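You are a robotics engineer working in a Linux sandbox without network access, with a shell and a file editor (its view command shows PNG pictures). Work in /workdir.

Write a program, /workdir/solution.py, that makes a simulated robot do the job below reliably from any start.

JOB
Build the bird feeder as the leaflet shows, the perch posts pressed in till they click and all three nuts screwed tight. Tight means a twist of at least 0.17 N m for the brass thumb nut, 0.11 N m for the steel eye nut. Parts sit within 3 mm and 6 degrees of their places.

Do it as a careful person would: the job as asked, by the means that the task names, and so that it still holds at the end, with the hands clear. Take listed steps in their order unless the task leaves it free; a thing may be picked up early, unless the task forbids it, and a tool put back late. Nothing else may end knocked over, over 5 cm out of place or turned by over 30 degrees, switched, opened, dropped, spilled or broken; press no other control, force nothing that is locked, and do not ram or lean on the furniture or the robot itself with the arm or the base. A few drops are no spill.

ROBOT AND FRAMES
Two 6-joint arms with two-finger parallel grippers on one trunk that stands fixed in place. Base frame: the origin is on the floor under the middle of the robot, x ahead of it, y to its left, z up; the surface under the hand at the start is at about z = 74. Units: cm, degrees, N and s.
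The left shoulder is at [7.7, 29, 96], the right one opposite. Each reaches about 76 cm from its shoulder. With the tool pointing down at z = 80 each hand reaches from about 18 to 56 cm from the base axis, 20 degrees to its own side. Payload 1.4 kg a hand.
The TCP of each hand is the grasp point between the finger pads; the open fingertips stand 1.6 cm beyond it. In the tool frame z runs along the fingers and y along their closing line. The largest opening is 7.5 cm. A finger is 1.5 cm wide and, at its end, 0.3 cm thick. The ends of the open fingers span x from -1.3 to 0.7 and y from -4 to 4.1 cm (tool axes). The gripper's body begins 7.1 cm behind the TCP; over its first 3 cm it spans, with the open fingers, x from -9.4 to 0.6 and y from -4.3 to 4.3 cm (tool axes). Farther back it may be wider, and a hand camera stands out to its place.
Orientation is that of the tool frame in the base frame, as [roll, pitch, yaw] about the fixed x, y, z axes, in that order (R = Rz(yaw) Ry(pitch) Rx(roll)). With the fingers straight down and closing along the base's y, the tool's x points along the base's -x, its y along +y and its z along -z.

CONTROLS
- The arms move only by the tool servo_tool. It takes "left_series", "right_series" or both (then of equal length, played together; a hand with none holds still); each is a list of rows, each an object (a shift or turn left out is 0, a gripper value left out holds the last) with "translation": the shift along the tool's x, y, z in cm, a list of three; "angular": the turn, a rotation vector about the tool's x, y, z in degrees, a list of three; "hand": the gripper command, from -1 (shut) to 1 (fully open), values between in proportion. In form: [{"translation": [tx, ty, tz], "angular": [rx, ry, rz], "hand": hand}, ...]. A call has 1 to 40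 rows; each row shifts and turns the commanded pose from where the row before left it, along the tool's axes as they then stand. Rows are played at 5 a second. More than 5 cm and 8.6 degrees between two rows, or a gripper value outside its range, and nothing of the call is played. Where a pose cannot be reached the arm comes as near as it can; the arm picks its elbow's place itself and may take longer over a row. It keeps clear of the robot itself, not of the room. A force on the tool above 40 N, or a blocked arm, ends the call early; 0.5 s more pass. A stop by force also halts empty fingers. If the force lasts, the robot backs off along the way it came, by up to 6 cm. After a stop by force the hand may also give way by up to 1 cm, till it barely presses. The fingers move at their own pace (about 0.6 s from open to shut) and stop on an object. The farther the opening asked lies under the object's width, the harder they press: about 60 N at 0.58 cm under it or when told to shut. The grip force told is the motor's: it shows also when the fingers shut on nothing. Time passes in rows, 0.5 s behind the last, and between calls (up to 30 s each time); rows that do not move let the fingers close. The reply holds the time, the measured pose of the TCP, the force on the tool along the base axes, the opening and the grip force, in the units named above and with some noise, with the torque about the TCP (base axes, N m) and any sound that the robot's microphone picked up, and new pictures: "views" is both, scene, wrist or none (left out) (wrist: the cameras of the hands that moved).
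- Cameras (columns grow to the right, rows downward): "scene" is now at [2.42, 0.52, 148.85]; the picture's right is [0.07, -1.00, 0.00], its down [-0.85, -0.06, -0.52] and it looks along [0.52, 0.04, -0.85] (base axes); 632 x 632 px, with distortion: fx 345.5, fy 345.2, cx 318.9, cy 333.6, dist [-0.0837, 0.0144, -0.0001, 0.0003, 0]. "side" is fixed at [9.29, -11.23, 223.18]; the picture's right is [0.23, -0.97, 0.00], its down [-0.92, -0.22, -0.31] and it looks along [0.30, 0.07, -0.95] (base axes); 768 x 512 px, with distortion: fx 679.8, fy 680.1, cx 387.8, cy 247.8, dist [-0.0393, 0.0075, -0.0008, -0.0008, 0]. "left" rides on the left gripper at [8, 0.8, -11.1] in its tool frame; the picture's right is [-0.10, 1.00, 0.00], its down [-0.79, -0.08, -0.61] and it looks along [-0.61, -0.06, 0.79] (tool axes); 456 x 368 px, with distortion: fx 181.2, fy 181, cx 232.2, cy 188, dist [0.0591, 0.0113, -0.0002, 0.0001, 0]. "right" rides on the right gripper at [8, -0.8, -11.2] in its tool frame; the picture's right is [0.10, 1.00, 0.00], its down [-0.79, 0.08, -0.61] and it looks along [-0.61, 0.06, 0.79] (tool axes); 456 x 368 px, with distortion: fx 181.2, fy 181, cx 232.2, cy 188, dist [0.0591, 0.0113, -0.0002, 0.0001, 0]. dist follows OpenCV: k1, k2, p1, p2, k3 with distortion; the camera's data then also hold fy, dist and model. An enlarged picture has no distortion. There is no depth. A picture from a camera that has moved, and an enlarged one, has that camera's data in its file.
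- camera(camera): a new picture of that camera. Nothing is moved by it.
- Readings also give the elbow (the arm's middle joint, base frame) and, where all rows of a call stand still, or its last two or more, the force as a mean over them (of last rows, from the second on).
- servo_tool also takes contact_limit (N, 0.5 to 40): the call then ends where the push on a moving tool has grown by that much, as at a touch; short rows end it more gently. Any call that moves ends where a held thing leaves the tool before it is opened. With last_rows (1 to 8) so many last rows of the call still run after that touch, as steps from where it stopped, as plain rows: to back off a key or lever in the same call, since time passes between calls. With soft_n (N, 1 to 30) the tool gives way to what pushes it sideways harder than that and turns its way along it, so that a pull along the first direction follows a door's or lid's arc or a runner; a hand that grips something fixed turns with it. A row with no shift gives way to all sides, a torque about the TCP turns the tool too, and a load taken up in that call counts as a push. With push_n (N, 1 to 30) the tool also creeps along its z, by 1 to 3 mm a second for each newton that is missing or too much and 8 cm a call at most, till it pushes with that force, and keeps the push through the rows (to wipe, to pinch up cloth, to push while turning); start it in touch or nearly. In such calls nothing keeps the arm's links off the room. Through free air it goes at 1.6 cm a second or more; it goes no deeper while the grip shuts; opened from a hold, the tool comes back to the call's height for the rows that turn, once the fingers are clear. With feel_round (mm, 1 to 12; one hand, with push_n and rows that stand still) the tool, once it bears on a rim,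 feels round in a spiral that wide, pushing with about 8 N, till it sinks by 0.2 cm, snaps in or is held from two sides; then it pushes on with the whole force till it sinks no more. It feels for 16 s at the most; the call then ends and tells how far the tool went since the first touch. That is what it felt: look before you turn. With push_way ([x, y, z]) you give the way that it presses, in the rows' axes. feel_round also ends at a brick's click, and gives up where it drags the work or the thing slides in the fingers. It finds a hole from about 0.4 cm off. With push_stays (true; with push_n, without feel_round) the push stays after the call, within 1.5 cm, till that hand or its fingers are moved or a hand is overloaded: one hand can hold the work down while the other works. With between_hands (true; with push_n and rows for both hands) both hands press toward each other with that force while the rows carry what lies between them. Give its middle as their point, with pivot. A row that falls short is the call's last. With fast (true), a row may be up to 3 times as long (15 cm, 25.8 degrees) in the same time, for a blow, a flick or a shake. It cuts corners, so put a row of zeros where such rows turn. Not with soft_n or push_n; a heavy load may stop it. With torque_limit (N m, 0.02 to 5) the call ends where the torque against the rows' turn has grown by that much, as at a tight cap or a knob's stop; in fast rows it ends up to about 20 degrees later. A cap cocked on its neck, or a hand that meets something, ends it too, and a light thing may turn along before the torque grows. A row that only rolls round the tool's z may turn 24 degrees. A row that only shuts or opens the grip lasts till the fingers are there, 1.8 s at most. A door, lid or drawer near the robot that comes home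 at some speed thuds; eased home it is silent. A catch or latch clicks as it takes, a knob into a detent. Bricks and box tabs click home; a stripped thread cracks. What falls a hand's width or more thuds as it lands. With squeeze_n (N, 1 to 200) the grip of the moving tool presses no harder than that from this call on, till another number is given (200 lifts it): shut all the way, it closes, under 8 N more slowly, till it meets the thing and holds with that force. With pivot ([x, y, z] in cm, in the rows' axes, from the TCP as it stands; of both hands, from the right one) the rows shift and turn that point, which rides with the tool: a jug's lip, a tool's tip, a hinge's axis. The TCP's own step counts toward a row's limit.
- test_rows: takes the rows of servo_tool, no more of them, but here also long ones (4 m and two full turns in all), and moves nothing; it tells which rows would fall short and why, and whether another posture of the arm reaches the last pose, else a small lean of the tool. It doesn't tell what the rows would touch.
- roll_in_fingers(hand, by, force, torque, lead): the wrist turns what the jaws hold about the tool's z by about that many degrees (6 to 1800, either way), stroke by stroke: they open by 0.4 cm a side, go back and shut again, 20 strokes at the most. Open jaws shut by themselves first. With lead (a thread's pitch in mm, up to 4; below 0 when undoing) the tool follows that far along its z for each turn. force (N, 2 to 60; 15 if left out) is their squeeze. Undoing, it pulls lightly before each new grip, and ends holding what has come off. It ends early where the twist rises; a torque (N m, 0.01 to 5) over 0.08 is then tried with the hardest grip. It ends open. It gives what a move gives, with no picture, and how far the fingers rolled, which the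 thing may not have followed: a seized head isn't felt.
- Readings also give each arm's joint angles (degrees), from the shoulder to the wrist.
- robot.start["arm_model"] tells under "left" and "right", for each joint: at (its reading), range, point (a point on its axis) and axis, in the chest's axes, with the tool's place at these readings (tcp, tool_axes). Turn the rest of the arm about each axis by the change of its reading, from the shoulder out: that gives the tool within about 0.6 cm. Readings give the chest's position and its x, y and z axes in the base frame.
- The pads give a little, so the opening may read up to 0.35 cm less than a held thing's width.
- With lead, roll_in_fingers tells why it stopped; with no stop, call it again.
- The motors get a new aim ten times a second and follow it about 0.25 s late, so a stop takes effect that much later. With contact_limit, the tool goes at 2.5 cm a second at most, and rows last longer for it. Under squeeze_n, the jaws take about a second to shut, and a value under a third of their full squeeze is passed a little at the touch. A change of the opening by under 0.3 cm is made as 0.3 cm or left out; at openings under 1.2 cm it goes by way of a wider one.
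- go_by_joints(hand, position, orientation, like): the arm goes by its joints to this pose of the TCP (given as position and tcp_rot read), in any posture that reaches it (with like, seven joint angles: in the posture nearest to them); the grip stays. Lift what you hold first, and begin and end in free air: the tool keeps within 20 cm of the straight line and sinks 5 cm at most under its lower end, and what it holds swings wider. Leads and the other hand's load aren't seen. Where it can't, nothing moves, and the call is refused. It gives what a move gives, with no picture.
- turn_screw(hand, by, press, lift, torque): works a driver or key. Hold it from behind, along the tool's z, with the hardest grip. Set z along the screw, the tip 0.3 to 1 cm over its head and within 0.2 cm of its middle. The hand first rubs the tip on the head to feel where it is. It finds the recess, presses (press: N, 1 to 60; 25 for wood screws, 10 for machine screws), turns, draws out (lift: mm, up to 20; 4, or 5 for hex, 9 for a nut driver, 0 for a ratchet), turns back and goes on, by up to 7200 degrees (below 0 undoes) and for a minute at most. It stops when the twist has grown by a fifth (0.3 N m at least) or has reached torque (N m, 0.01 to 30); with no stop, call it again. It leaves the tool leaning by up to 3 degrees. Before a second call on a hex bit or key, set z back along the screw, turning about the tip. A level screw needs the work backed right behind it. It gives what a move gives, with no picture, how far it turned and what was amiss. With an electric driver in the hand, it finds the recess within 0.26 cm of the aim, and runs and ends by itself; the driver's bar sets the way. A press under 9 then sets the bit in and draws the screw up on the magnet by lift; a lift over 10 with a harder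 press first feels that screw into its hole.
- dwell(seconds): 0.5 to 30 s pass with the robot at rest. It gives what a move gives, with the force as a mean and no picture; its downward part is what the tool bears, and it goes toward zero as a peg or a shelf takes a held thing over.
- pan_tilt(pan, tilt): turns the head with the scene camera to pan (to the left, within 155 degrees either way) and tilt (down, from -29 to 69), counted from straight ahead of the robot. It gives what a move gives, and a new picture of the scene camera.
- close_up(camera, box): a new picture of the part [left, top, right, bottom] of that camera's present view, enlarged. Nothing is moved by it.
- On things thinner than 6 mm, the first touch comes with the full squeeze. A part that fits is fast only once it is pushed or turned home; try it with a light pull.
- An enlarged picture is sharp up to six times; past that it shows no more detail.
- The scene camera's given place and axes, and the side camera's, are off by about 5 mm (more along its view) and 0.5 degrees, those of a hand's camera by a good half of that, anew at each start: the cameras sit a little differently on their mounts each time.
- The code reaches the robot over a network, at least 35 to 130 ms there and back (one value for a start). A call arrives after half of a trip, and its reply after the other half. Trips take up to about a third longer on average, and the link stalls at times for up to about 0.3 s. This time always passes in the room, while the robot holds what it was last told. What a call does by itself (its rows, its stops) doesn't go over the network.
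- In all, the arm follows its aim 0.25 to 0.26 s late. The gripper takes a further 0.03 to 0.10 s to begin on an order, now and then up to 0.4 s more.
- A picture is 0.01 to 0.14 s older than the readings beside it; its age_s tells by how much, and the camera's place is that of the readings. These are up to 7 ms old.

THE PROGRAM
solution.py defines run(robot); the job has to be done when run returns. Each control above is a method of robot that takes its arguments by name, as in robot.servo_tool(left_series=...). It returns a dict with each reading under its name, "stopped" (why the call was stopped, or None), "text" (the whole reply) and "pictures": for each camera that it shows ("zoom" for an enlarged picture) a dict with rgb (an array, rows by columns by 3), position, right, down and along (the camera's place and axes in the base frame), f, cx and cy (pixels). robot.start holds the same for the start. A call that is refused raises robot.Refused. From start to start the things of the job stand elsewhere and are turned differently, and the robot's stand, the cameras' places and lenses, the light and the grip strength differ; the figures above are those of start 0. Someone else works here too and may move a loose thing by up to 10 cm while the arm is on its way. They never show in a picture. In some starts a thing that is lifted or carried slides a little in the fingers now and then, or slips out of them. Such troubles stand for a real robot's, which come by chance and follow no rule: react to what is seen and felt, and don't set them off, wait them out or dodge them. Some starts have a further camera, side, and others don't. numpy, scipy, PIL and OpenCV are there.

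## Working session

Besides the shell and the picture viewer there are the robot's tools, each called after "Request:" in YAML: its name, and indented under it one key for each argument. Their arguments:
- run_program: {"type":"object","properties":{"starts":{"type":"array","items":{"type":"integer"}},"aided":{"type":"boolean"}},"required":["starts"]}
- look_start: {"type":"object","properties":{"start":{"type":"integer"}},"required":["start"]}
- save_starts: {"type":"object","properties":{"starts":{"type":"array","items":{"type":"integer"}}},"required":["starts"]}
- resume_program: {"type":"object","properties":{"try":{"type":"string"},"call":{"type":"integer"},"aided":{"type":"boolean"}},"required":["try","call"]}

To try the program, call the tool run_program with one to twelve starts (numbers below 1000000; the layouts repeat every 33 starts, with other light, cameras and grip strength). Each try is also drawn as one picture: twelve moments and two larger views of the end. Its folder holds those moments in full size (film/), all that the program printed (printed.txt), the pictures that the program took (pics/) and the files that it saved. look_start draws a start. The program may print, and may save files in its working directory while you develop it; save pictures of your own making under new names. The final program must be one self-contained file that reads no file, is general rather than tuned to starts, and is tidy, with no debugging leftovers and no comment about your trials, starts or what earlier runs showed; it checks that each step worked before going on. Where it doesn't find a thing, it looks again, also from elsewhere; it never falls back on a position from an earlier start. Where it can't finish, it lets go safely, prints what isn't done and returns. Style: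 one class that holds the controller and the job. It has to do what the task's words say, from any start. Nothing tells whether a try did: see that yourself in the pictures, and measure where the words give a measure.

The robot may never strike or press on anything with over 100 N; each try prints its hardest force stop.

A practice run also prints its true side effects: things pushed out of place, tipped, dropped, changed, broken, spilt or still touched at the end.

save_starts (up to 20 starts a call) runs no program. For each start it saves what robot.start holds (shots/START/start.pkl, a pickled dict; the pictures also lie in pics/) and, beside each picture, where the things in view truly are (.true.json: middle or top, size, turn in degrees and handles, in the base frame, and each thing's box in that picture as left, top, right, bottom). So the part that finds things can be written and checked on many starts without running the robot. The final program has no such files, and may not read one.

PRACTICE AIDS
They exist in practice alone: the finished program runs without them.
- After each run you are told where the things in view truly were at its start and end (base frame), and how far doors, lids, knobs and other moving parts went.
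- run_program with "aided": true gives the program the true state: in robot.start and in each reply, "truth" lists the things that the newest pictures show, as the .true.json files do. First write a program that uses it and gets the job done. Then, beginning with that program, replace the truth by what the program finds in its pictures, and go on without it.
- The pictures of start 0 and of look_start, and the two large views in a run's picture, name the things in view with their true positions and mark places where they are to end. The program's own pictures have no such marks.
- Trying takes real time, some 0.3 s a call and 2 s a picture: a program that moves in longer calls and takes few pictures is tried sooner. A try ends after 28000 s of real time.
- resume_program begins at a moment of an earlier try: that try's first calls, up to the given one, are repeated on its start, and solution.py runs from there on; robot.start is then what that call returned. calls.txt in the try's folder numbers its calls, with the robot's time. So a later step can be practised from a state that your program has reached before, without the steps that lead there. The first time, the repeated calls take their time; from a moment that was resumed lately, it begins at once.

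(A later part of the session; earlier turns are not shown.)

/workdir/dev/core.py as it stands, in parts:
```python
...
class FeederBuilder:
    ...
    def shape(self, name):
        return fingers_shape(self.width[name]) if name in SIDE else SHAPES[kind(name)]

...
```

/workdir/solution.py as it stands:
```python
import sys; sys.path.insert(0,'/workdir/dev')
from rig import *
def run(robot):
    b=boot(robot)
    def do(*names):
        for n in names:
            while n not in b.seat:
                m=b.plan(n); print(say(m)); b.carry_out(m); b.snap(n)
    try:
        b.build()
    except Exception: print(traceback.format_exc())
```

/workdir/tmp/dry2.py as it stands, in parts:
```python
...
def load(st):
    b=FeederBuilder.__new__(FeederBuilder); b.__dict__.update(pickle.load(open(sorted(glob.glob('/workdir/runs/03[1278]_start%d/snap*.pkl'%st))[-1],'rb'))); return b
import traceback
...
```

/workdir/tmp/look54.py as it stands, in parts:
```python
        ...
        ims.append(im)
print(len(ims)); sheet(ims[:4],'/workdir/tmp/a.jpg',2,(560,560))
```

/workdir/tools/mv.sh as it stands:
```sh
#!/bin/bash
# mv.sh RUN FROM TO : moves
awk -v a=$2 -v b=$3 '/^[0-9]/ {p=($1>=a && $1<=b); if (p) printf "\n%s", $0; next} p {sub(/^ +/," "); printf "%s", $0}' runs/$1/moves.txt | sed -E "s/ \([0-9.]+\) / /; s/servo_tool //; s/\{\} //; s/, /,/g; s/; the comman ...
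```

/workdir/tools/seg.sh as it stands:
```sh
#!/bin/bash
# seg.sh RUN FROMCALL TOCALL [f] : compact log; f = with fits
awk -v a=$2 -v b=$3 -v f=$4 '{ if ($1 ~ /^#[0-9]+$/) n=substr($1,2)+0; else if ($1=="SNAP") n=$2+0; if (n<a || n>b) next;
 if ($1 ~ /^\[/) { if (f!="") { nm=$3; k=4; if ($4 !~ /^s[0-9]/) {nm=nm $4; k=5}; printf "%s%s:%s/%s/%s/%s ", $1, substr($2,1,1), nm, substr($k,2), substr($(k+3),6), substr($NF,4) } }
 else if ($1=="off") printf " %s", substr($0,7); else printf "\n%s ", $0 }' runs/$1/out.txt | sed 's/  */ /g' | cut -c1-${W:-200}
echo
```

```bash
cd /workdir; cat > tools/surv.py <<'E'
import sys,cv2,numpy as np
# surv.py x0 y0 x1 y1 files...
x0,y0,x1,y1=map(int,sys.argv[1:5]); ims=[]
for f in sys.argv[5:]:
    im=cv2.imread('/workdir/runs/'+f)[y0:y1,x0:x1]; im=cv2.resize(im,(700,int(700*im.shape[0]/im.shape[1])),interpolation=cv2.INTER_CUBIC)
    cv2.putText(im,f[4:],(4,16),0,.55,(0,255,255),1); ims.append(im)
h=min(i.shape[0] for i in ims); ims=[i[:h] for i in ims]
if len(ims)%2: ims.append(0*ims[0])
cv2.imwrite('/workdir/tmp/a.jpg',np.vstack([np.hstack(ims[k:k+2]) for k in range(0,len(ims),2)]))
E
python3 tools/surv.py 330 210 800 520 047_start80/survey153.jpg 047_start80/survey170.jpg 047_start80/survey229.jpg 047_start80/survey348.jpg 047_start120/survey535.jpg 047_start120/survey853.jpg
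```

```text
(no output)
```

View /workdir/tmp/a.jpg

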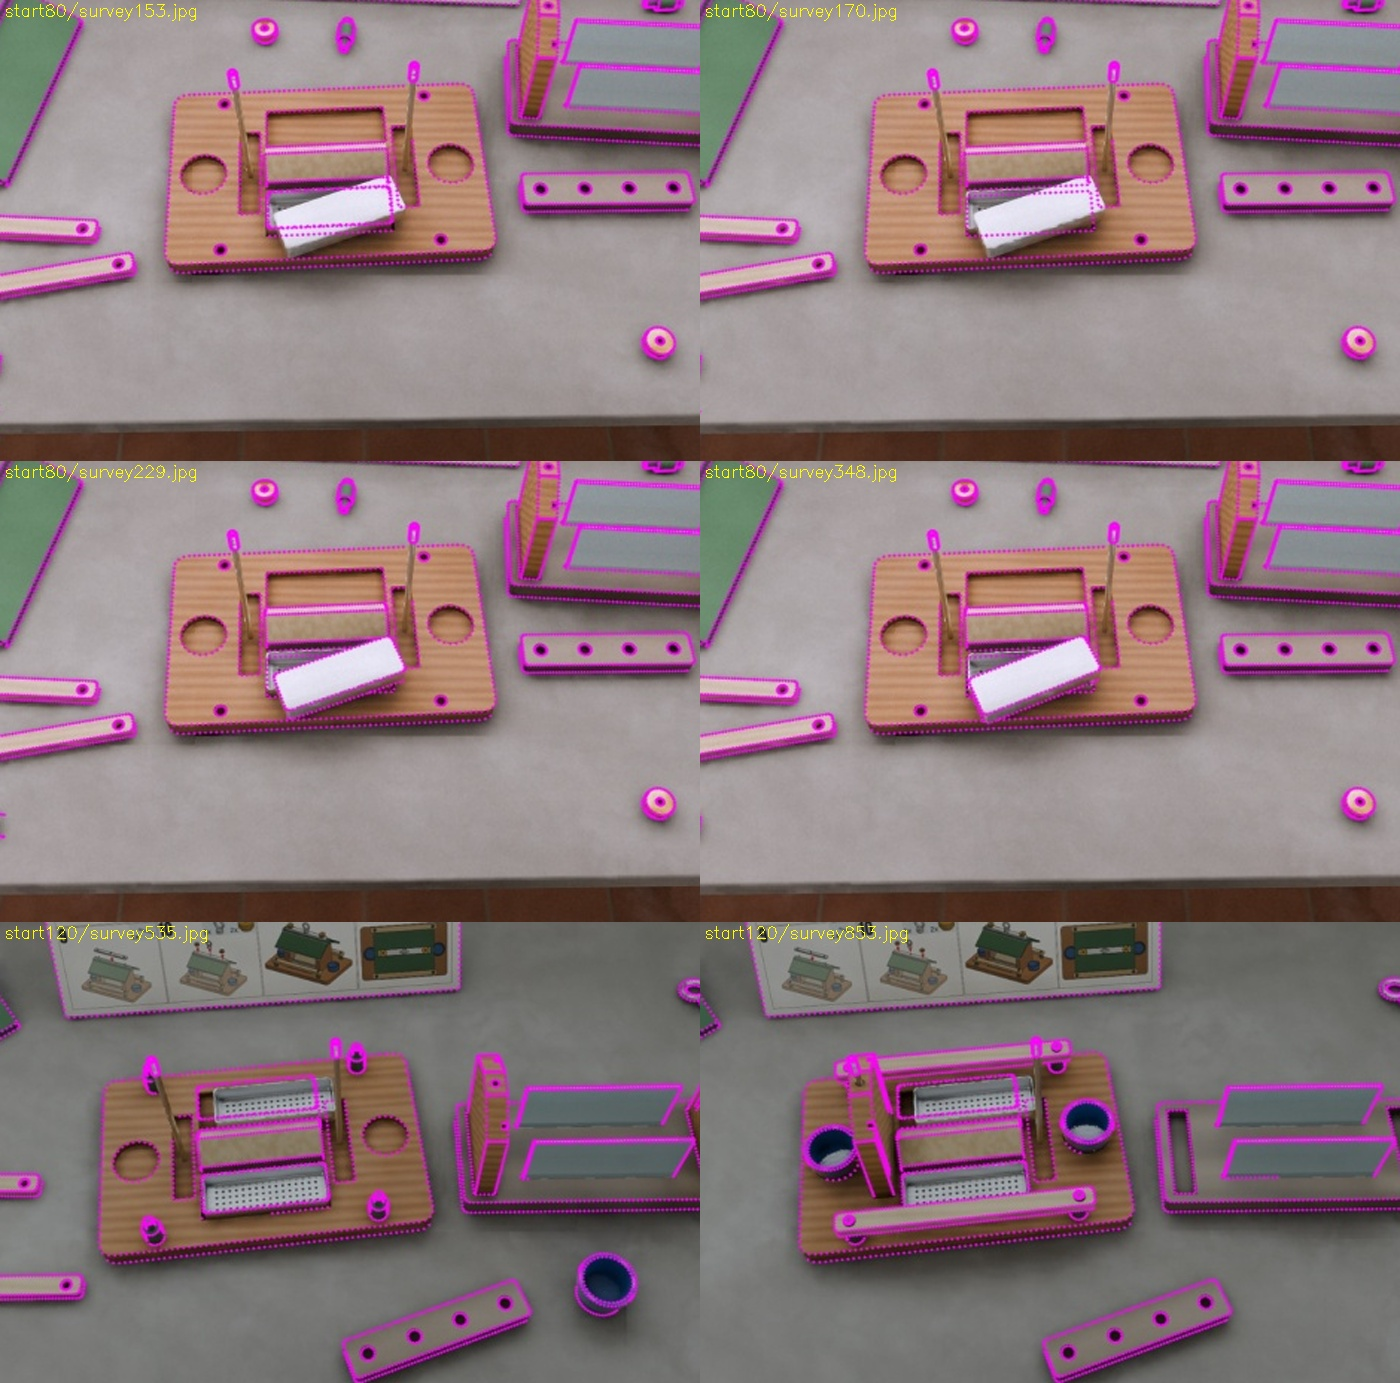

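```bash
cd /workdir; W=260 tools/seg.sh 047_start120 159 200 f | head -20; tools/mv.sh 047_start120 165 185 | cut -c1-150; grep -h -A6 "drag floor" runs/04[67]_*/out.txt | grep "drag" | cut -c1-120 | head -70
```

```text
#159 201s drag floor [-15. -5. 0.] ('pan 2', 'left', np.float64(3.919091791244052)) [85]l:ALL/0.73/0.77/13 [86]l:floor/0.88/0.22/3 [87]l:pan2/0.70/0.20/7 [88]l:pan2/0.72/0.26/16 [89]l:pan2/0.71/0.17/6 
#170 212s before closing [-0.02 0.05 -0.02 -0. 0. 0. ] [-1.8, 0.6, -0.7] 
#171 214s closed 0.21 0.15 [90]s:floor/0.67/3.33/19 
#173 216s dragged [46.51 8.74 74.05] -82.2968437924796 [4.3, -0.7, 0.6] [91]s:floor/0.75/0.08/3 
SNAP 177 ('centre_floor', ()) t=219 wall 490 cpu 43 {'servo_tool': 254, 'pan_tilt': 3, 'close_up': 147, 'go_by_joints': 10} 
#177 219s MOVE post 1 right table cost 3.5 w1.6 tilt 0 slant 0 to [30. -2.02 74.8 ] grasp at [0. 1.05 1.65] [92]r:ALL/0.73/0.32/0 [93]r:post1/0.73/0.12/1 [94]r:post1/0.72/0.08/1 [95]r:post1/0.68/0.13/5 
#187 242s before closing [-0.02 -0.08 -0.01 -0. -0. 0. ] [-0.6, -1.0, 2.4] 
#188 243s closed 1.46 1.59 [96]r:post1/0.65/0.06/1 
#190 245s in hand [ 0.07 -0.02 0.02 0.13 0.1 -0.03] 
#190 245s carry post 1 zmax 82 [97]r:ALL/0.68/0.15/1 [98]r:floor/0.85/0.09/1 [99]r:post1/0.66/0.02/13 
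#195 253s put [ 0.04 0.03 0.01 -0. 0. 0. ] [0.0, 1.8, 3.4] [100]r:post1/0.74/0.28/0 
#199 256s MOVE post 1 left fit cost 2.2 w1.6 tilt 40 slant 0 to [39.58 -2.25 75.08] grasp at [0. 0.83 2.78] [101]l:ALL/0.74/0.21/1 [102]l:floor/0.89/0.18/3 [103]l:post1/0.70/0.17/2 [104]l:post1/0.69/0.06/1 [105]l:post1/0.56/0.13/3 


166 208.0 rows[1] l p[54.25,7.5,79.92] F[-2.2,1.5,-0.6] M[-0.05,0.04,-0.01] w2.45 f0.0 lag l 0.04 0.18
167 209.7 rows[6] l p[54.12,7.7,78.09] F[1.6,-1.4,-0.3] M[0.01,-0.03,-0.01] w2.45 f0.1 lag l 0.19 0.33
169 210.8 rows[1] l p[54.42,7.42,78.31] F[-3.1,1.1,1.1] M[-0.03,-0.02,-0.04] w2.45 f0.0 lag l 0.11 0.30
170 211.6 rows[1] l p[54.28,7.67,78.1] F[-1.8,0.6,-0.7] M[-0.02,-0.03,-0.04] w2.45 f0.1 lag l 0.11 0.26
171 213.9 {'squeeze_n': 30} rows[1] l p[54.49,7.62,78.26] F[-3.6,1.2,-0.6] M[-0.01,-0.05,0.02] w0.21 f31.9 lag l 0.17 0.20
172 215.6 rows[6] l p[51.15,6.2,78.21] F[4.3,-0.7,0.6] M[-0.03,0.03,0.08] w0.21 f31.8 lag l 0.67 1.41
174 216.8 rows[1] l p[52.3,5.73,78.94] F[-0.6,0.1,5.9] M[-0.14,0.14,0.1] w0.24 f33.3 lag l 1.44 3.16
175 217.7 rows[1] l p[51.9,6.0,78.76] F[-0.7,0.6,1.6] M[0.04,0.03,0.04] w1.25 f0.8 lag l 0.95 2.12
176 219.3 rows[5] l p[51.46,6.18,82.03] F[-3.3,2.4,0.2] M[0.0,-0.02,0.0] w1.25 f0.1 lag l 0.27 0.68
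178 233.0 rows[35] l p[-5.67,49.99,89.02] F[0.8,0.4,0.1] M[0.0,0.01,-0.01] w1.25 f0.1 lag l 0.16 0.14
179 237.4 rows[17] r p[35.16,-34.15,81.64] F[0.5,0.5,0.3] M[0.03,0.0,0.01] w3.91 f0.0 lag r 0.08 0.26
180 238.1 go_by_joints {'hand': 'right','position': [35.1640071772757,-34.19876932037135,81.58203629252827],'like': [-11.4,26.7,0.0,111.2,45.8,92.0,31
183 239.4 rows[2] r p[35.38,-34.16,77.51] F[0.5,0.2,0.8] M[0.0,0.01,-0.01] w3.91 f0.0 lag r 0.15 0.23
185 240.3 rows[1] r p[35.26,-34.14,77.38] F[0.8,-0.4,-0.5] M[0.03,0.01,-0.02] w3.91 f0.2 lag r 0.16 0.24

#131 166s drag floor [-13.   0.   0.] None
#131 166s SETBACK there is no hold on the floor [('install', 3041), ('bring_floor_in_reach', 2864), ('ease', 2847), ('dr
#150 179s drag floor [-8.  1.  0.] ('pan 2', 'right', np.float64(3.834556082628976))
#159 191s drag floor [-9. -1.  0.] ('pan 2', 'right', np.float64(3.877421993658593))
#46 41s drag floor [0. 4. 0.] ('floor', 'left', np.float64(2.2363301973944507))
#214 248s drag floor [-11.  -5.   0.] ('pan 1', 'right', np.float64(4.276762765183503))
#206 245s drag floor [-10.  -1.   0.] ('pan 1', 'right', np.float64(3.852936895085435))
#145 166s drag floor [-6.  1.  0.] ('pan 1', 'left', np.float64(4.004946306810457))
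#150 164s drag floor [-4.  1.  0.] ('pan 2', 'left', np.float64(1.721074883207779))
#397 464s drag floor [-10.   1.   0.] ('pan 1', 'right', np.float64(4.055531799793971))
#159 190s drag floor [-7. -3.  0.] ('pan 2', 'left', np.float64(4.044545925822979))
#166 196s SETBACK the left arm is too short for a pose [('centre_floor', 2856), ('ease', 2847), ('drag', 2794), ('close_
#180 207s drag floor [-11.  -3.   0.] ('pan 1', 'right', np.float64(1.795148309470618))
#165 199s drag floor [-9. -1.  0.] ('pan 1', 'right', np.float64(2.351197391349025))
#275 346s drag floor [-8. -3.  0.] ('pan 1', 'right', np.float64(4.350734606717496))
#142 161s drag floor [-4.  1.  0.] ('pan 2', 'right', np.float64(3.996295531620119))
#159 201s drag floor [-15.  -5.   0.] ('pan 2', 'left', np.float64(3.919091791244052))
#221 251s drag floor [-13.   0.   0.] ('floor', 'left', np.float64(6.1132286434481))
#679 870s drag floor [-10.  -7.   0.] ('pan 2', 'left', np.float64(2.995018313658145))
#102 110s drag floor [-3.  0.  0.] ('pan 1', 'left', np.float64(3.791973722287484))
#191 216s drag floor [-13.  -7.   0.] ('pan 1', 'left', np.float64(4.433115005015495))
#152 186s drag floor [-3. -5.  0.] ('pan 2', 'left', np.float64(3.9249517389094395))
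```

```bash
cd /workdir && wc -l src/*.py && ls tools && cat tools/build.py && cat tools/mk.py
```

```text
   193 src/00_head.py
   275 src/10_shapes.py
   166 src/15_gripper.py
   171 src/20_fit.py
   103 src/25_find.py
   116 src/27_grips.py
   334 src/30_class.py
   256 src/35_search.py
   104 src/37_watch.py
   108 src/40_plan.py
   294 src/45_choose.py
   316 src/50_move.py
   325 src/55_fit_in.py
   262 src/60_room.py
   147 src/70_job.py
  3170 total
build.py
dry.sh
dsum.sh
ed.py
held.py
last.sh
m2.py
mk.py
mont.py
mv.sh
pics.py
res.sh
seg.sh
stat.py
surv.py
import glob,sys
src=''.join(open(f).read() for f in sorted(glob.glob('/workdir/src/*.py')))
open(sys.argv[1] if len(sys.argv)>1 else '/workdir/dev/core.py','w').write(src)
#!/usr/bin/env python3
"""mk.py RUN CALL 'body' -> writes a dev solution.py"""
import sys,subprocess,textwrap
snap='' if sys.argv[1]=='-' else ",'/workdir/runs/%s/snap%04d.pkl'"%(sys.argv[1],int(sys.argv[2]))
open('/workdir/solution.py','w').write('''import sys; sys.path.insert(0,'/workdir/dev')
from rig import *
def run(robot):
    b=boot(robot%s)
    def do(*names):
        for n in names:
            while n not in b.seat:
                m=b.plan(n); print(say(m)); b.carry_out(m); b.snap(n)
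    try:
%s
    except Exception: print(traceback.format_exc())
'''%(snap,textwrap.indent(sys.argv[3],' '*8)))
subprocess.run(['python3','/workdir/tools/build.py'],cwd='/workdir')
```

```bash
cd /workdir && cat src/70_job.py
```

```text
    # ------------------------------------------------------------ the job

    def begin(self):
        """Parks the arms and finds the things from the head."""
        self.insist(self.play({h: self.joint_way(h, [PARK]) for h in SIDE}))
        self.lens['scene'] = self.call('pan_tilt', pan=0, tilt=58)['pictures']['scene']
        self.enter('scene', camera_pose(self.lens['scene']), spread((0.5, 0.5, 0.9), 0.5))
        for _ in range(3):
            picture = self.survey()
            self.learn_table(picture)
            self.search(picture, THINGS)
            self.note('survey', picture)
            if 'floor' in self.things:
                return self.learn_extent(picture)
        raise Trouble('the floor is not to be seen')

    def learn_hands(self):
        """Lets each hand look at the table, which tells the errors of its readings."""
        for hand, s in SIDE.items():
            self.travel(hand, shift(30, 22 * s, 96) @ turn(2, -25 * s) @ turn(1, 165), 7.5)
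            self.look_around(hand)
            self.learn_fingers(hand)
            self.look_around(hand)
            self.park(hand)

    def install(self, sort):
        """Takes one more part of a kind into the feeder, if need be by way of the table."""
        for name in filter(None, map(self.held, SIDE)):
            if self.destination(self.carrier(name), [self.fitting_goal(name)]) is None and tilt(self.pose(name)) > 45 and sort != 'post':
                self.hand_over(self.carrier(name))
            return self.deliver(name, self.fitting_goal(name))
        if not self.free_places(sort):
            return None
        if not self.loose_parts(sort):
            self.hunt([n for n in THINGS if kind(n) == sort and n not in self.seat])
        names = sorted(self.loose_parts(sort), key=lambda n: (self.parent[n] != 'floor', self.pose(n)[0, 3] * (-1 if sort == 'pane' else 1)))
        self.bring_floor_in_reach(names[0])
        dead_ends = 0
        for helps in range(9):
            move = next(filter(None, map(self.plan, names[:1] if sort == 'pane' else names)), None)
            self.note('move', move)
            names = [move['name'] if move else names[0]]
            if (not move or (move['cost'] > 4 and helps < 3)) and self.make_way(names[0]) and names[0] in self.things:
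                continue
            dead_ends += bool(move) and move['cost'] >= DEAD_END
            if not move or names[0] not in self.things or dead_ends > 3:
                break
            self.carry_out(move)
            if move['goal']['fits']:
                return None
        if self.setbacks and names[0] in self.things and self.parent[names[0]] in (None, *STANDS.values()):    # it may be mistaken
            self.forget(names[0])
        raise Trouble(f'{names[0]} cannot be brought to its place')

    def fasten(self, name):
        if name in self.seat:
            (self.press_post if kind(name) == 'post' else self.tighten)(name)

    def get_clear(self, hand):
        """After a setback: frees a hand from what it touches."""
        if not self.held(hand):
            self.grip(hand, self.gap[hand])
        if np.abs(self.angles[hand] - PARK).max() > 3:
            with contextlib.suppress(Trouble):
                self.lift_out(hand)

    def recover(self, keep):
        """Puts things in order after a setback.  A part that is held is put down, unless `keep` is its kind."""
        for hand in SIDE:
            self.get_clear(hand)
        self.take_stock()
        for name in filter(None, map(self.held, SIDE)):
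            if kind(name) != keep:
                self.set_aside(name)

    def persist(self, task, *arguments, tries=8):
        """Does a task; after each setback it recovers and tries again."""
        for self.setbacks in range(tries):
            try:
                if self.setbacks:
                    again = task == self.install and (self.setbacks % 2 or arguments == ('pane',))
                    self.recover(arguments[0] if again else None)
                task(*arguments)
                self.note('snap', task.__name__, arguments)
                return
            except (Trouble, ArithmeticError, LookupError, TypeError, ValueError, cv2.error) as trouble:
                self.note('setback', trouble)
                last = trouble
        raise Trouble(last)

    def attempt(self, task, *arguments):
        """Does a task that the feeder can do without; if it fails, only puts things in order."""
        try:
            self.persist(task, *arguments, tries=4)
        except Trouble as trouble:
            print('Left undone:', trouble)
            self.persist(self.recover, None)

    def assemble(self):
        """Goes through the leaflet's steps, leaving out what is done."""
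        for sort in PLACES:
            if self.free_places(sort) and sort in ('post', 'end'):
                self.attempt(self.centre_floor if sort == 'post' else self.fetch_from_behind)
            for _ in range(2 * len(PLACES[sort].poses)):
                for name in [n for n in self.seat if kind(n) == sort and sort in FASTENED and n not in self.fast]:
                    self.persist(self.fasten, name)
                if self.free_places(sort):
                    self.persist(self.install, sort)
            if sort == 'thumb' and 'eye' not in self.fast:    # the second nut may have eased the first
                self.persist(self.fasten, next(n for n in self.seat if kind(n) == sort))

    def undone(self):
        """What is still missing of the job, in words."""
        missing = [f'{len(self.free_places(sort))} x {sort} not fitted' for sort in PLACES if self.free_places(sort)]
        return missing + [f'{n} not fastened' for n in self.seat if kind(n) in FASTENED and n not in self.fast]

    def wind_up(self):
        """Sets down what is held and takes both hands away, as far as that can be done."""
        for hand in SIDE:
            with contextlib.suppress(Trouble):
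                self.get_clear(hand)
                if self.held(hand):
                    self.set_aside(self.held(hand))
            with contextlib.suppress(Trouble):
                self.park(hand)

    def build(self):
        try:
            self.begin()
            self.persist(self.learn_hands)
            for _ in range(2):
                if self.undone():
                    self.assemble()
                    self.persist(self.take_stock)
        except Trouble as trouble:
            print('Stopped:', trouble)
        self.wind_up()
        if self.home:
            with contextlib.suppress(Trouble):
                self.attempt(self.put_back)
            self.wind_up()
        print('Not done: ' + '; '.join(self.undone()) if self.undone() else 'The bird feeder is built.')


def run(robot):
    FeederBuilder(robot).build()
```

```bash
cd /workdir && cat src/60_room.py
```

```text
    # ------------------------------------------------------------ making room

    def loose_parts(self, sort=None):
        return [n for n in self.things if kind(n) in PLACES and n not in self.seat and sort in (None, kind(n))]

    def lanes(self, name, ways):
        """For some ways to drag the floor or the rack: what lies in each lane, and what it costs to clear it."""
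        outline = self.footprint(name, self.pose(name))[:, 0]
        blockers, costs = [[] for _ in ways], np.zeros(len(ways))
        for other in [n for n in self.things if self.parent[n] is None and n != name]:
            footprint = self.footprint(other, self.pose(other))[:, 0]
            needed = min(1.2, gaps_between(outline, footprint)[0] - 0.15)
            for k in np.flatnonzero(gaps_between(outline, footprint, ways[:, :2]) < needed):
                blockers[k].append(other)
                costs[k] += dict(holder=3.5, roof=4, end=4, rail=3.5, bar=3, floor=np.inf, rack=np.inf, leaflet=np.inf).get(kind(other), 2)
        for k, way in enumerate(ways):
            if min(cv2.pointPolygonTest(self.table, (float(x), float(y)), True) for x, y in outline + way[:2]) < -3.5:
                costs[k] = np.inf
        return blockers, costs

    def handle(self, name, way):
        """The best hold to drag the floor or the rack by: on itself, or on a part that stands in it."""
        best, middle = None, self.pose(name)[:3, 3]
        for part in [n for n in self.group(name) if n == name or (kind(n) in ('pan', 'rail', 'end', 'pane') and (n in self.seat or name == 'rack'))]:
            bottom = middle[2] + (HOLLOW[name] if part == name else self.shape(name)['size'][2])
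            G, widths, costs = grasps(part, [ground_under(self.pose(part), bottom)])
            for other in [n for n in self.seat if kind(n) != 'rod'] if part == 'floor' else ():    # its recess may be filled
                costs[np.linalg.norm(G[:, :2, 3] - self.seat[other][:2, 3], axis=1) < 5.5] = np.inf
            lever = np.abs(np.cross((self.pose(part) @ G)[:, :3, 3] - middle, unit(way))[:, 2])
            move = self.best_hold(part, (G, widths, costs + 0.2 * lever), self.obstacles([name] * (part == name)), True, way)
            if move and (not best or move['cost'] < best['cost']):
                best = move
        return best

    def clear_lane(self, name, way, blockers, hold=None):
        """Sets some things aside, off a thing's way and off that of the hand which is to hold it."""
        outlines = [self.footprint(name, self.pose(name))]
        if hold:
            hand = apply(self.pose(hold['name']) @ hold['reach'], box((-6, 2), (-4, 4), (2, -7)))
            outlines.append(hand[:, None, :2].astype(np.float32))
        for other in blockers:
            self.set_aside(other, [cv2.convexHull(np.vstack([outline, outline + np.float32(way[:2])])) for outline in outlines])

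    def drag(self, name, way, blockers=()):
        """Slides the floor or the rack over the table, once the things in its lane are out of the way."""
        goal = self.pose(name)[:3, 3] + way
        self.clear_lane(name, way, blockers, blockers and self.handle(name, way))
        move = self.handle(name, way)
        self.note('drag', name, way, move and (move['name'], move['hand'], move['cost']))
        if not move:
            raise Trouble(f'there is no hold on the {name}')
        hand = move['hand']
        self.close_on(move)
        for _ in range(12):
            left, before = (goal - self.pose(name)[:3, 3]) * [1, 1, 0], self.pose(hand)[:3, 3]
            if np.linalg.norm(left) < 0.8:
                break
            stopped = self.slide(hand, left * min(1, 4 / np.linalg.norm(left)), 0.8)
            self.value[name] = shift(*(self.pose(hand)[:3, 3] - before) * [1, 1, 0]) @ self.value[name]
            self.loosen(name, 0.3 * self.slack(name))
            self.follow(name)
            self.note('dragged', self.pose(name)[:3, 3], heading(self.pose(name)[:2, 0]), self.reply[hand + '_force'])
            self.insist(stopped)
            if np.linalg.norm((goal - self.pose(name)[:3, 3])[:2]) > np.linalg.norm(left) - 0.3:
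                break
        self.glide(hand, self.pose(hand))
        self.grip(hand, max(move['opening'], 1.25))
        self.lift(hand)
        self.follow(name)

    def set_aside(self, name, lanes=()):
        """Moves a loose thing to a free spot on the table, off some lanes."""
        hand, goals = self.parent[name] if self.parent[name] in SIDE else None, []
        if name == 'holder':
            self.home.setdefault(name, self.pose(name))
        for rest in rests(name)[1::-1] if kind(name) == 'post' else self.ways_to_rest(name):
            goals.append(self.table_goal(name, rest, lanes=lanes))
            target = hand and self.destination(hand, goals[-1:])
            if target is not None:
                return self.put_down(hand, target)
            move = not hand and self.move_to(name, goals[-1])
            if move:
                return self.carry_out(move)
        target = hand and self.destination(hand, self.makeshifts(name, goals, (0, 0.7, 1.5, 2.2)))
        if target is None:
            raise Trouble(f'there is no place to put {name}')
        return self.put_down(hand, target)

    def ease(self, stand, ways, trouble, rate):
        """Drags the floor or the rack along the way that lessens trouble() most, if one is worth its
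        length (at some rate) and the clearing of its lane.  True if it did."""
        self.follow(stand)
        T, (blockers, costs) = self.value[stand], self.lanes(stand, ways)
        costs += 1.5 + rate * np.linalg.norm(ways, axis=1) + self.setbacks * self.rng.random(len(ways))
        least, best = trouble(), None
        for k in np.argsort(costs):
            if costs[k] < least - 5 * rate:
                self.value[stand] = shift(*ways[k] - unit(ways[k])) @ T    # a drag may fall a little short
                cost = costs[k] + trouble()
                self.value[stand] = T
                if cost < least - 2 * rate and self.handle(stand, ways[k]):
                    least, best = cost, k
        if best is not None:
            self.home.update({stand: T} if stand == 'rack' and stand not in self.home else {})
            self.drag(stand, ways[best], blockers[best])
        return best is not None

    def centre_floor(self):
        """Slides the floor to where both hands reach all of it."""
        def awkward():
            T = self.pose('floor')
            return 0.9 * max(T[0, 3] + 5 * abs(T[0, 0]) - 41, 0) + 0.25 * max(abs(T[1, 3]) - 4, 0)

        self.ease('floor', box(range(0, -30, -1), range(-13, 14, 2), (0,)), awkward, 0.03)

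    def bring_floor_in_reach(self, name):
        """Slides the floor if the hands can hardly put a part into it where it stands."""
        def trouble():
            return 2 * min(NO_WAY, *self.placing_costs(name).values())

        if trouble() > 11:
            self.ease('floor', box((0, 3, -3, -6, -9, -13, -17, -21), (0, 4, -4, 8, -8), (0,))[1:], trouble, 0.2)

    def hold_cost(self, name, way=(0, 0, 0), skip=()):
        """The cost of the best hold on a part, were it shifted some way."""
        T = self.value[name]
        self.value[name] = shift(*way) @ T
        hold = self.can_take(name, skip)
        self.value[name] = T
        return hold['cost'] if hold else NO_WAY

    def fingertips_on(self, hand, name, spot):
        """The tool poses within a hand's reach in which its shut fingertips hover over a spot, just clear of a part and the table."""
        facing = shift(*spot) @ turn(2, heading(spot - [6, 30 * SIDE[hand], 0]) + np.arange(0, 360, 15))
        tools = facing[:, None, None] @ turn(1, np.r_[180:140:-8, 140:112:-2.5])[:, None] @ turn(2, np.arange(0, 360, 15)) @ shift(0.1, 0, -1.5)
        tools = shift(0, 0, self.shape(name)['size'].min() + 1) @ tools[joint_room(self.angles_for(hand, tools)) > 3]
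        for _ in range(7 * bool(len(tools))):
            tools[:, 2, 3] -= gripper_gaps(hand, tools, 0, self.solids_at(name, self.pose(name)))[0] - 0.15
        return tools

    def best_rake(self, name):
        """The best way to slide a part toward the middle of the table with the shut fingertips behind an edge
        of it, or None.  A post slides along its axis or rolls across it."""
        T, shape, best = self.pose(name), self.shape(name), None
        if self.parent[name] or kind(name) in ('pane', 'end'):
            return None
        middle = apply(T, (0, 0, 2.69) if name == 'eye' else shape['middle'])
        headings, lengths = heading((38 - middle[0], -0.4 * middle[1])) + np.array([0, 30, -30, 55, -55, 80, -80]), (6, 3)
        if kind(name) == 'post':
            headings, lengths = heading(T[:2, 2]) + np.arange(0, 360, 90), (6, 3, 10)
        ways = np.vstack([length * turn(2, headings)[:, :3, 0] for length in lengths])
        blockers, costs = self.lanes(name, ways)
        costs += [0.05 * k + self.hold_cost(name, ways[k], blockers[k]) if cost < np.inf else 0 for k, cost in enumerate(costs)]
        for k, behind, hand in itertools.product(np.argsort(costs)[:6], (1.5, 0.9, 0.6, 0.3, 0.1, -0.1, -0.3), SIDE):
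            way, limit = ways[k], best['cost'] if best else 2 * NO_WAY
            spot = middle - behind * shape['size'].min() * unit(way)
            tools = self.fingertips_on(hand, name, spot) if costs[k] < min(limit - 2, NO_WAY) and (behind < 1 or kind(name) == 'post') else []
            if not len(tools):
                continue
            back, gone = UP + 0.6 * unit(way), [name] + blockers[k]
            stages = [self.stances(hand, shift(*off) @ tools[:, None], 0.0, self.obstacles(skip), (0,))
                      for off, skip in ((0 * back, ()), (3 * back, ()), (way / 2, gone), (way, gone))]
            caught = 0.15 - gripper_gaps(hand, shift(*0.7 * unit(way)) @ tools, 0, self.solids_at(name, T))[0]
            extra = 10 * np.clip(0.4 - caught, 0, 0.4) + 12 * (caught < 0.2) - 5 * min(behind, 0) + self.setbacks * self.rng.random(len(tools))
            found = self.cheapest(costs[k] + extra, stages, limit)
            if found:
                best = dict(hand=hand, cost=found[0], reach=inv(T) @ tools[found[1]], way=way, back=back, blockers=blockers[k])
        return best

    def rake(self, name, move):
        """Presses the shut fingertips on a part that cannot be taken where it lies, and slides it over the table."""
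        hand, planned = move['hand'], self.pose(name)

        def tool(height):
            return shift(*height * move['back']) @ self.pose(name) @ move['reach']

        self.note('rake', name, hand, move['cost'], move['way'], 180 - tilt(tool(0)))
        self.clear_lane(name, move['way'], [n for n in move['blockers'] if kind(n) in PLACES and self.can_take(n)])
        self.park(OTHER[hand])
        self.travel(hand, tool(3), 0)
        self.look_around(hand)
        self.make_sure(hand, name, planned)
        self.insist(self.glide(hand, tool(0.6)))
        self.inspect(hand, name)
        self.home_in(hand, lambda: tool(0.6), 0.2, 3)
        self.insist(self.slide(hand, (tool(0) - self.pose(hand))[:3, 3], 0.2))
        for _ in range(5):
            if self.reply[hand + '_force'][2] > 4 or min(gripper_gaps(hand, self.pose(hand)[None], 0, [])) < 0.25:
                break
            self.insist(self.slide(hand, -0.3 * UP, 0.15))
            self.note('pressed', self.pose(hand)[:3, 3] - tool(0)[:3, 3], self.reply[hand + '_force'])
        stopped = self.slide(hand, move['way'], 0.4)
        self.note('raked', stopped, self.reply[hand + '_force'])
        self.value[name] = shift(*move['way']) @ self.value[name]
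        self.loosen(name, self.slack(name))
        self.lift(hand, 3)
        self.take_stock()

    def make_way(self, name):
        """Helps a part that can hardly be taken: shifts a loose thing beside it, or the rack, or the part
        itself.  True if it did."""
        def trouble(skip=()):
            if kind(name) == 'pane':
                return (self.move_to(name, self.fitting_goal(name), DEAD_END) or dict(cost=NO_WAY))['cost']
            return self.hold_cost(name, skip=skip)

        def trouble_to_rake():
            cost = (self.best_rake(name) or dict(cost=NO_WAY))['cost']
            return 0.5 * max(cost - 12, 0) if cost < NO_WAY else NO_WAY

        def near(other, gap):
            return other in self.things and other != name and gaps_between(outline[:, 0], self.footprint(other, self.pose(other))[:, 0])[0] < gap

        now, outline = trouble(), self.footprint(name, self.pose(name))
        if now < max(6.3 - self.setbacks, 4):
            return False
        for other in self.loose_parts() + ['holder'] if kind(name) != 'pane' else ():
            if near(other, 10) and not self.parent[other] and trouble([other]) + self.hold_cost(other) < now - 2:
                self.set_aside(other, [cv2.convexHull(np.vstack([outline + np.float32(p) for p in circle(6, corners=8)]))])
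                return True
        ways = box((0, -3, -5, -7.5, -10, -13, -16, -19), (0, 3, -3, 6, -6, 10, -10), (0,))[1:]
        if near('rack', 16) and self.ease('rack', ways, trouble, 0.25):
            return True
        move = self.best_rake(name)
        self.note('way', name, round(now, 1), move and (round(move['cost'], 1), move['way']))
        if now == NO_WAY and near('rack', 16) and (not move or move['cost'] > NO_WAY) and self.ease('rack', ways, trouble_to_rake, 0.25):
            return True
        if not move or (now < NO_WAY and move['cost'] > 1.3 * now - 3 + 3 * self.setbacks):
            return False
        self.rake(name, move)
        return True

    def fetch_from_behind(self):
        """Brings forward the parts that the feeder would bar the hands from, once it stands tall."""
        tall = [solid for sort in ('end', 'roof') for T in PLACES[sort].poses for solid in self.solids_at(sort, self.pose('floor') @ T)]
        gone = self.loose_parts('end') + self.loose_parts('pane')
        for name in [n for n in self.loose_parts() if n not in gone]:
            for _ in range(4):
                later = (self.can_take(name, gone, tall) or dict(cost=NO_WAY))['cost']
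                if later < 6 or not self.make_way(name):
                    break
            if later > 3 and later > self.hold_cost(name) + 2:
                self.set_aside(name)

    def put_back(self):
        """Returns the rack and the holder to where they stood."""
        for name in sorted(self.home, reverse=True):
            way = (self.home[name] - self.pose(name))[:3, 3] * [1, 1, 0]
            if np.linalg.norm(way) < 3.7 and apart(self.home[name], self.pose(name))[1] < 15:
                continue
            if name == 'rack':
                ways = np.array([way - short * unit(way) for short in (0, 1.5, 3)])
                k = next((k for k in range(3) if self.handle(name, ways[k])), 0)
                self.drag(name, ways[k], self.lanes(name, ways)[0][k] and ['holder'])
            else:
                spots = [shift(x, y) @ self.home[name] @ turn(2, a) for x in (0, -1, -2) for y in (0, 1.5, -1.5) for a in (0, 12, -12)]
                room = self.room_map([name], blind=False)
                move = self.move_to(name, self.resting_goal(spots, [np.dot(apart(T, self.home[name]), (1, 0.1)) - 3 * min(self.room_at(room, name, T), 1) for T in spots]))
                if not move:
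                    raise Trouble('the holder cannot be put back')
                self.carry_out(move)
```

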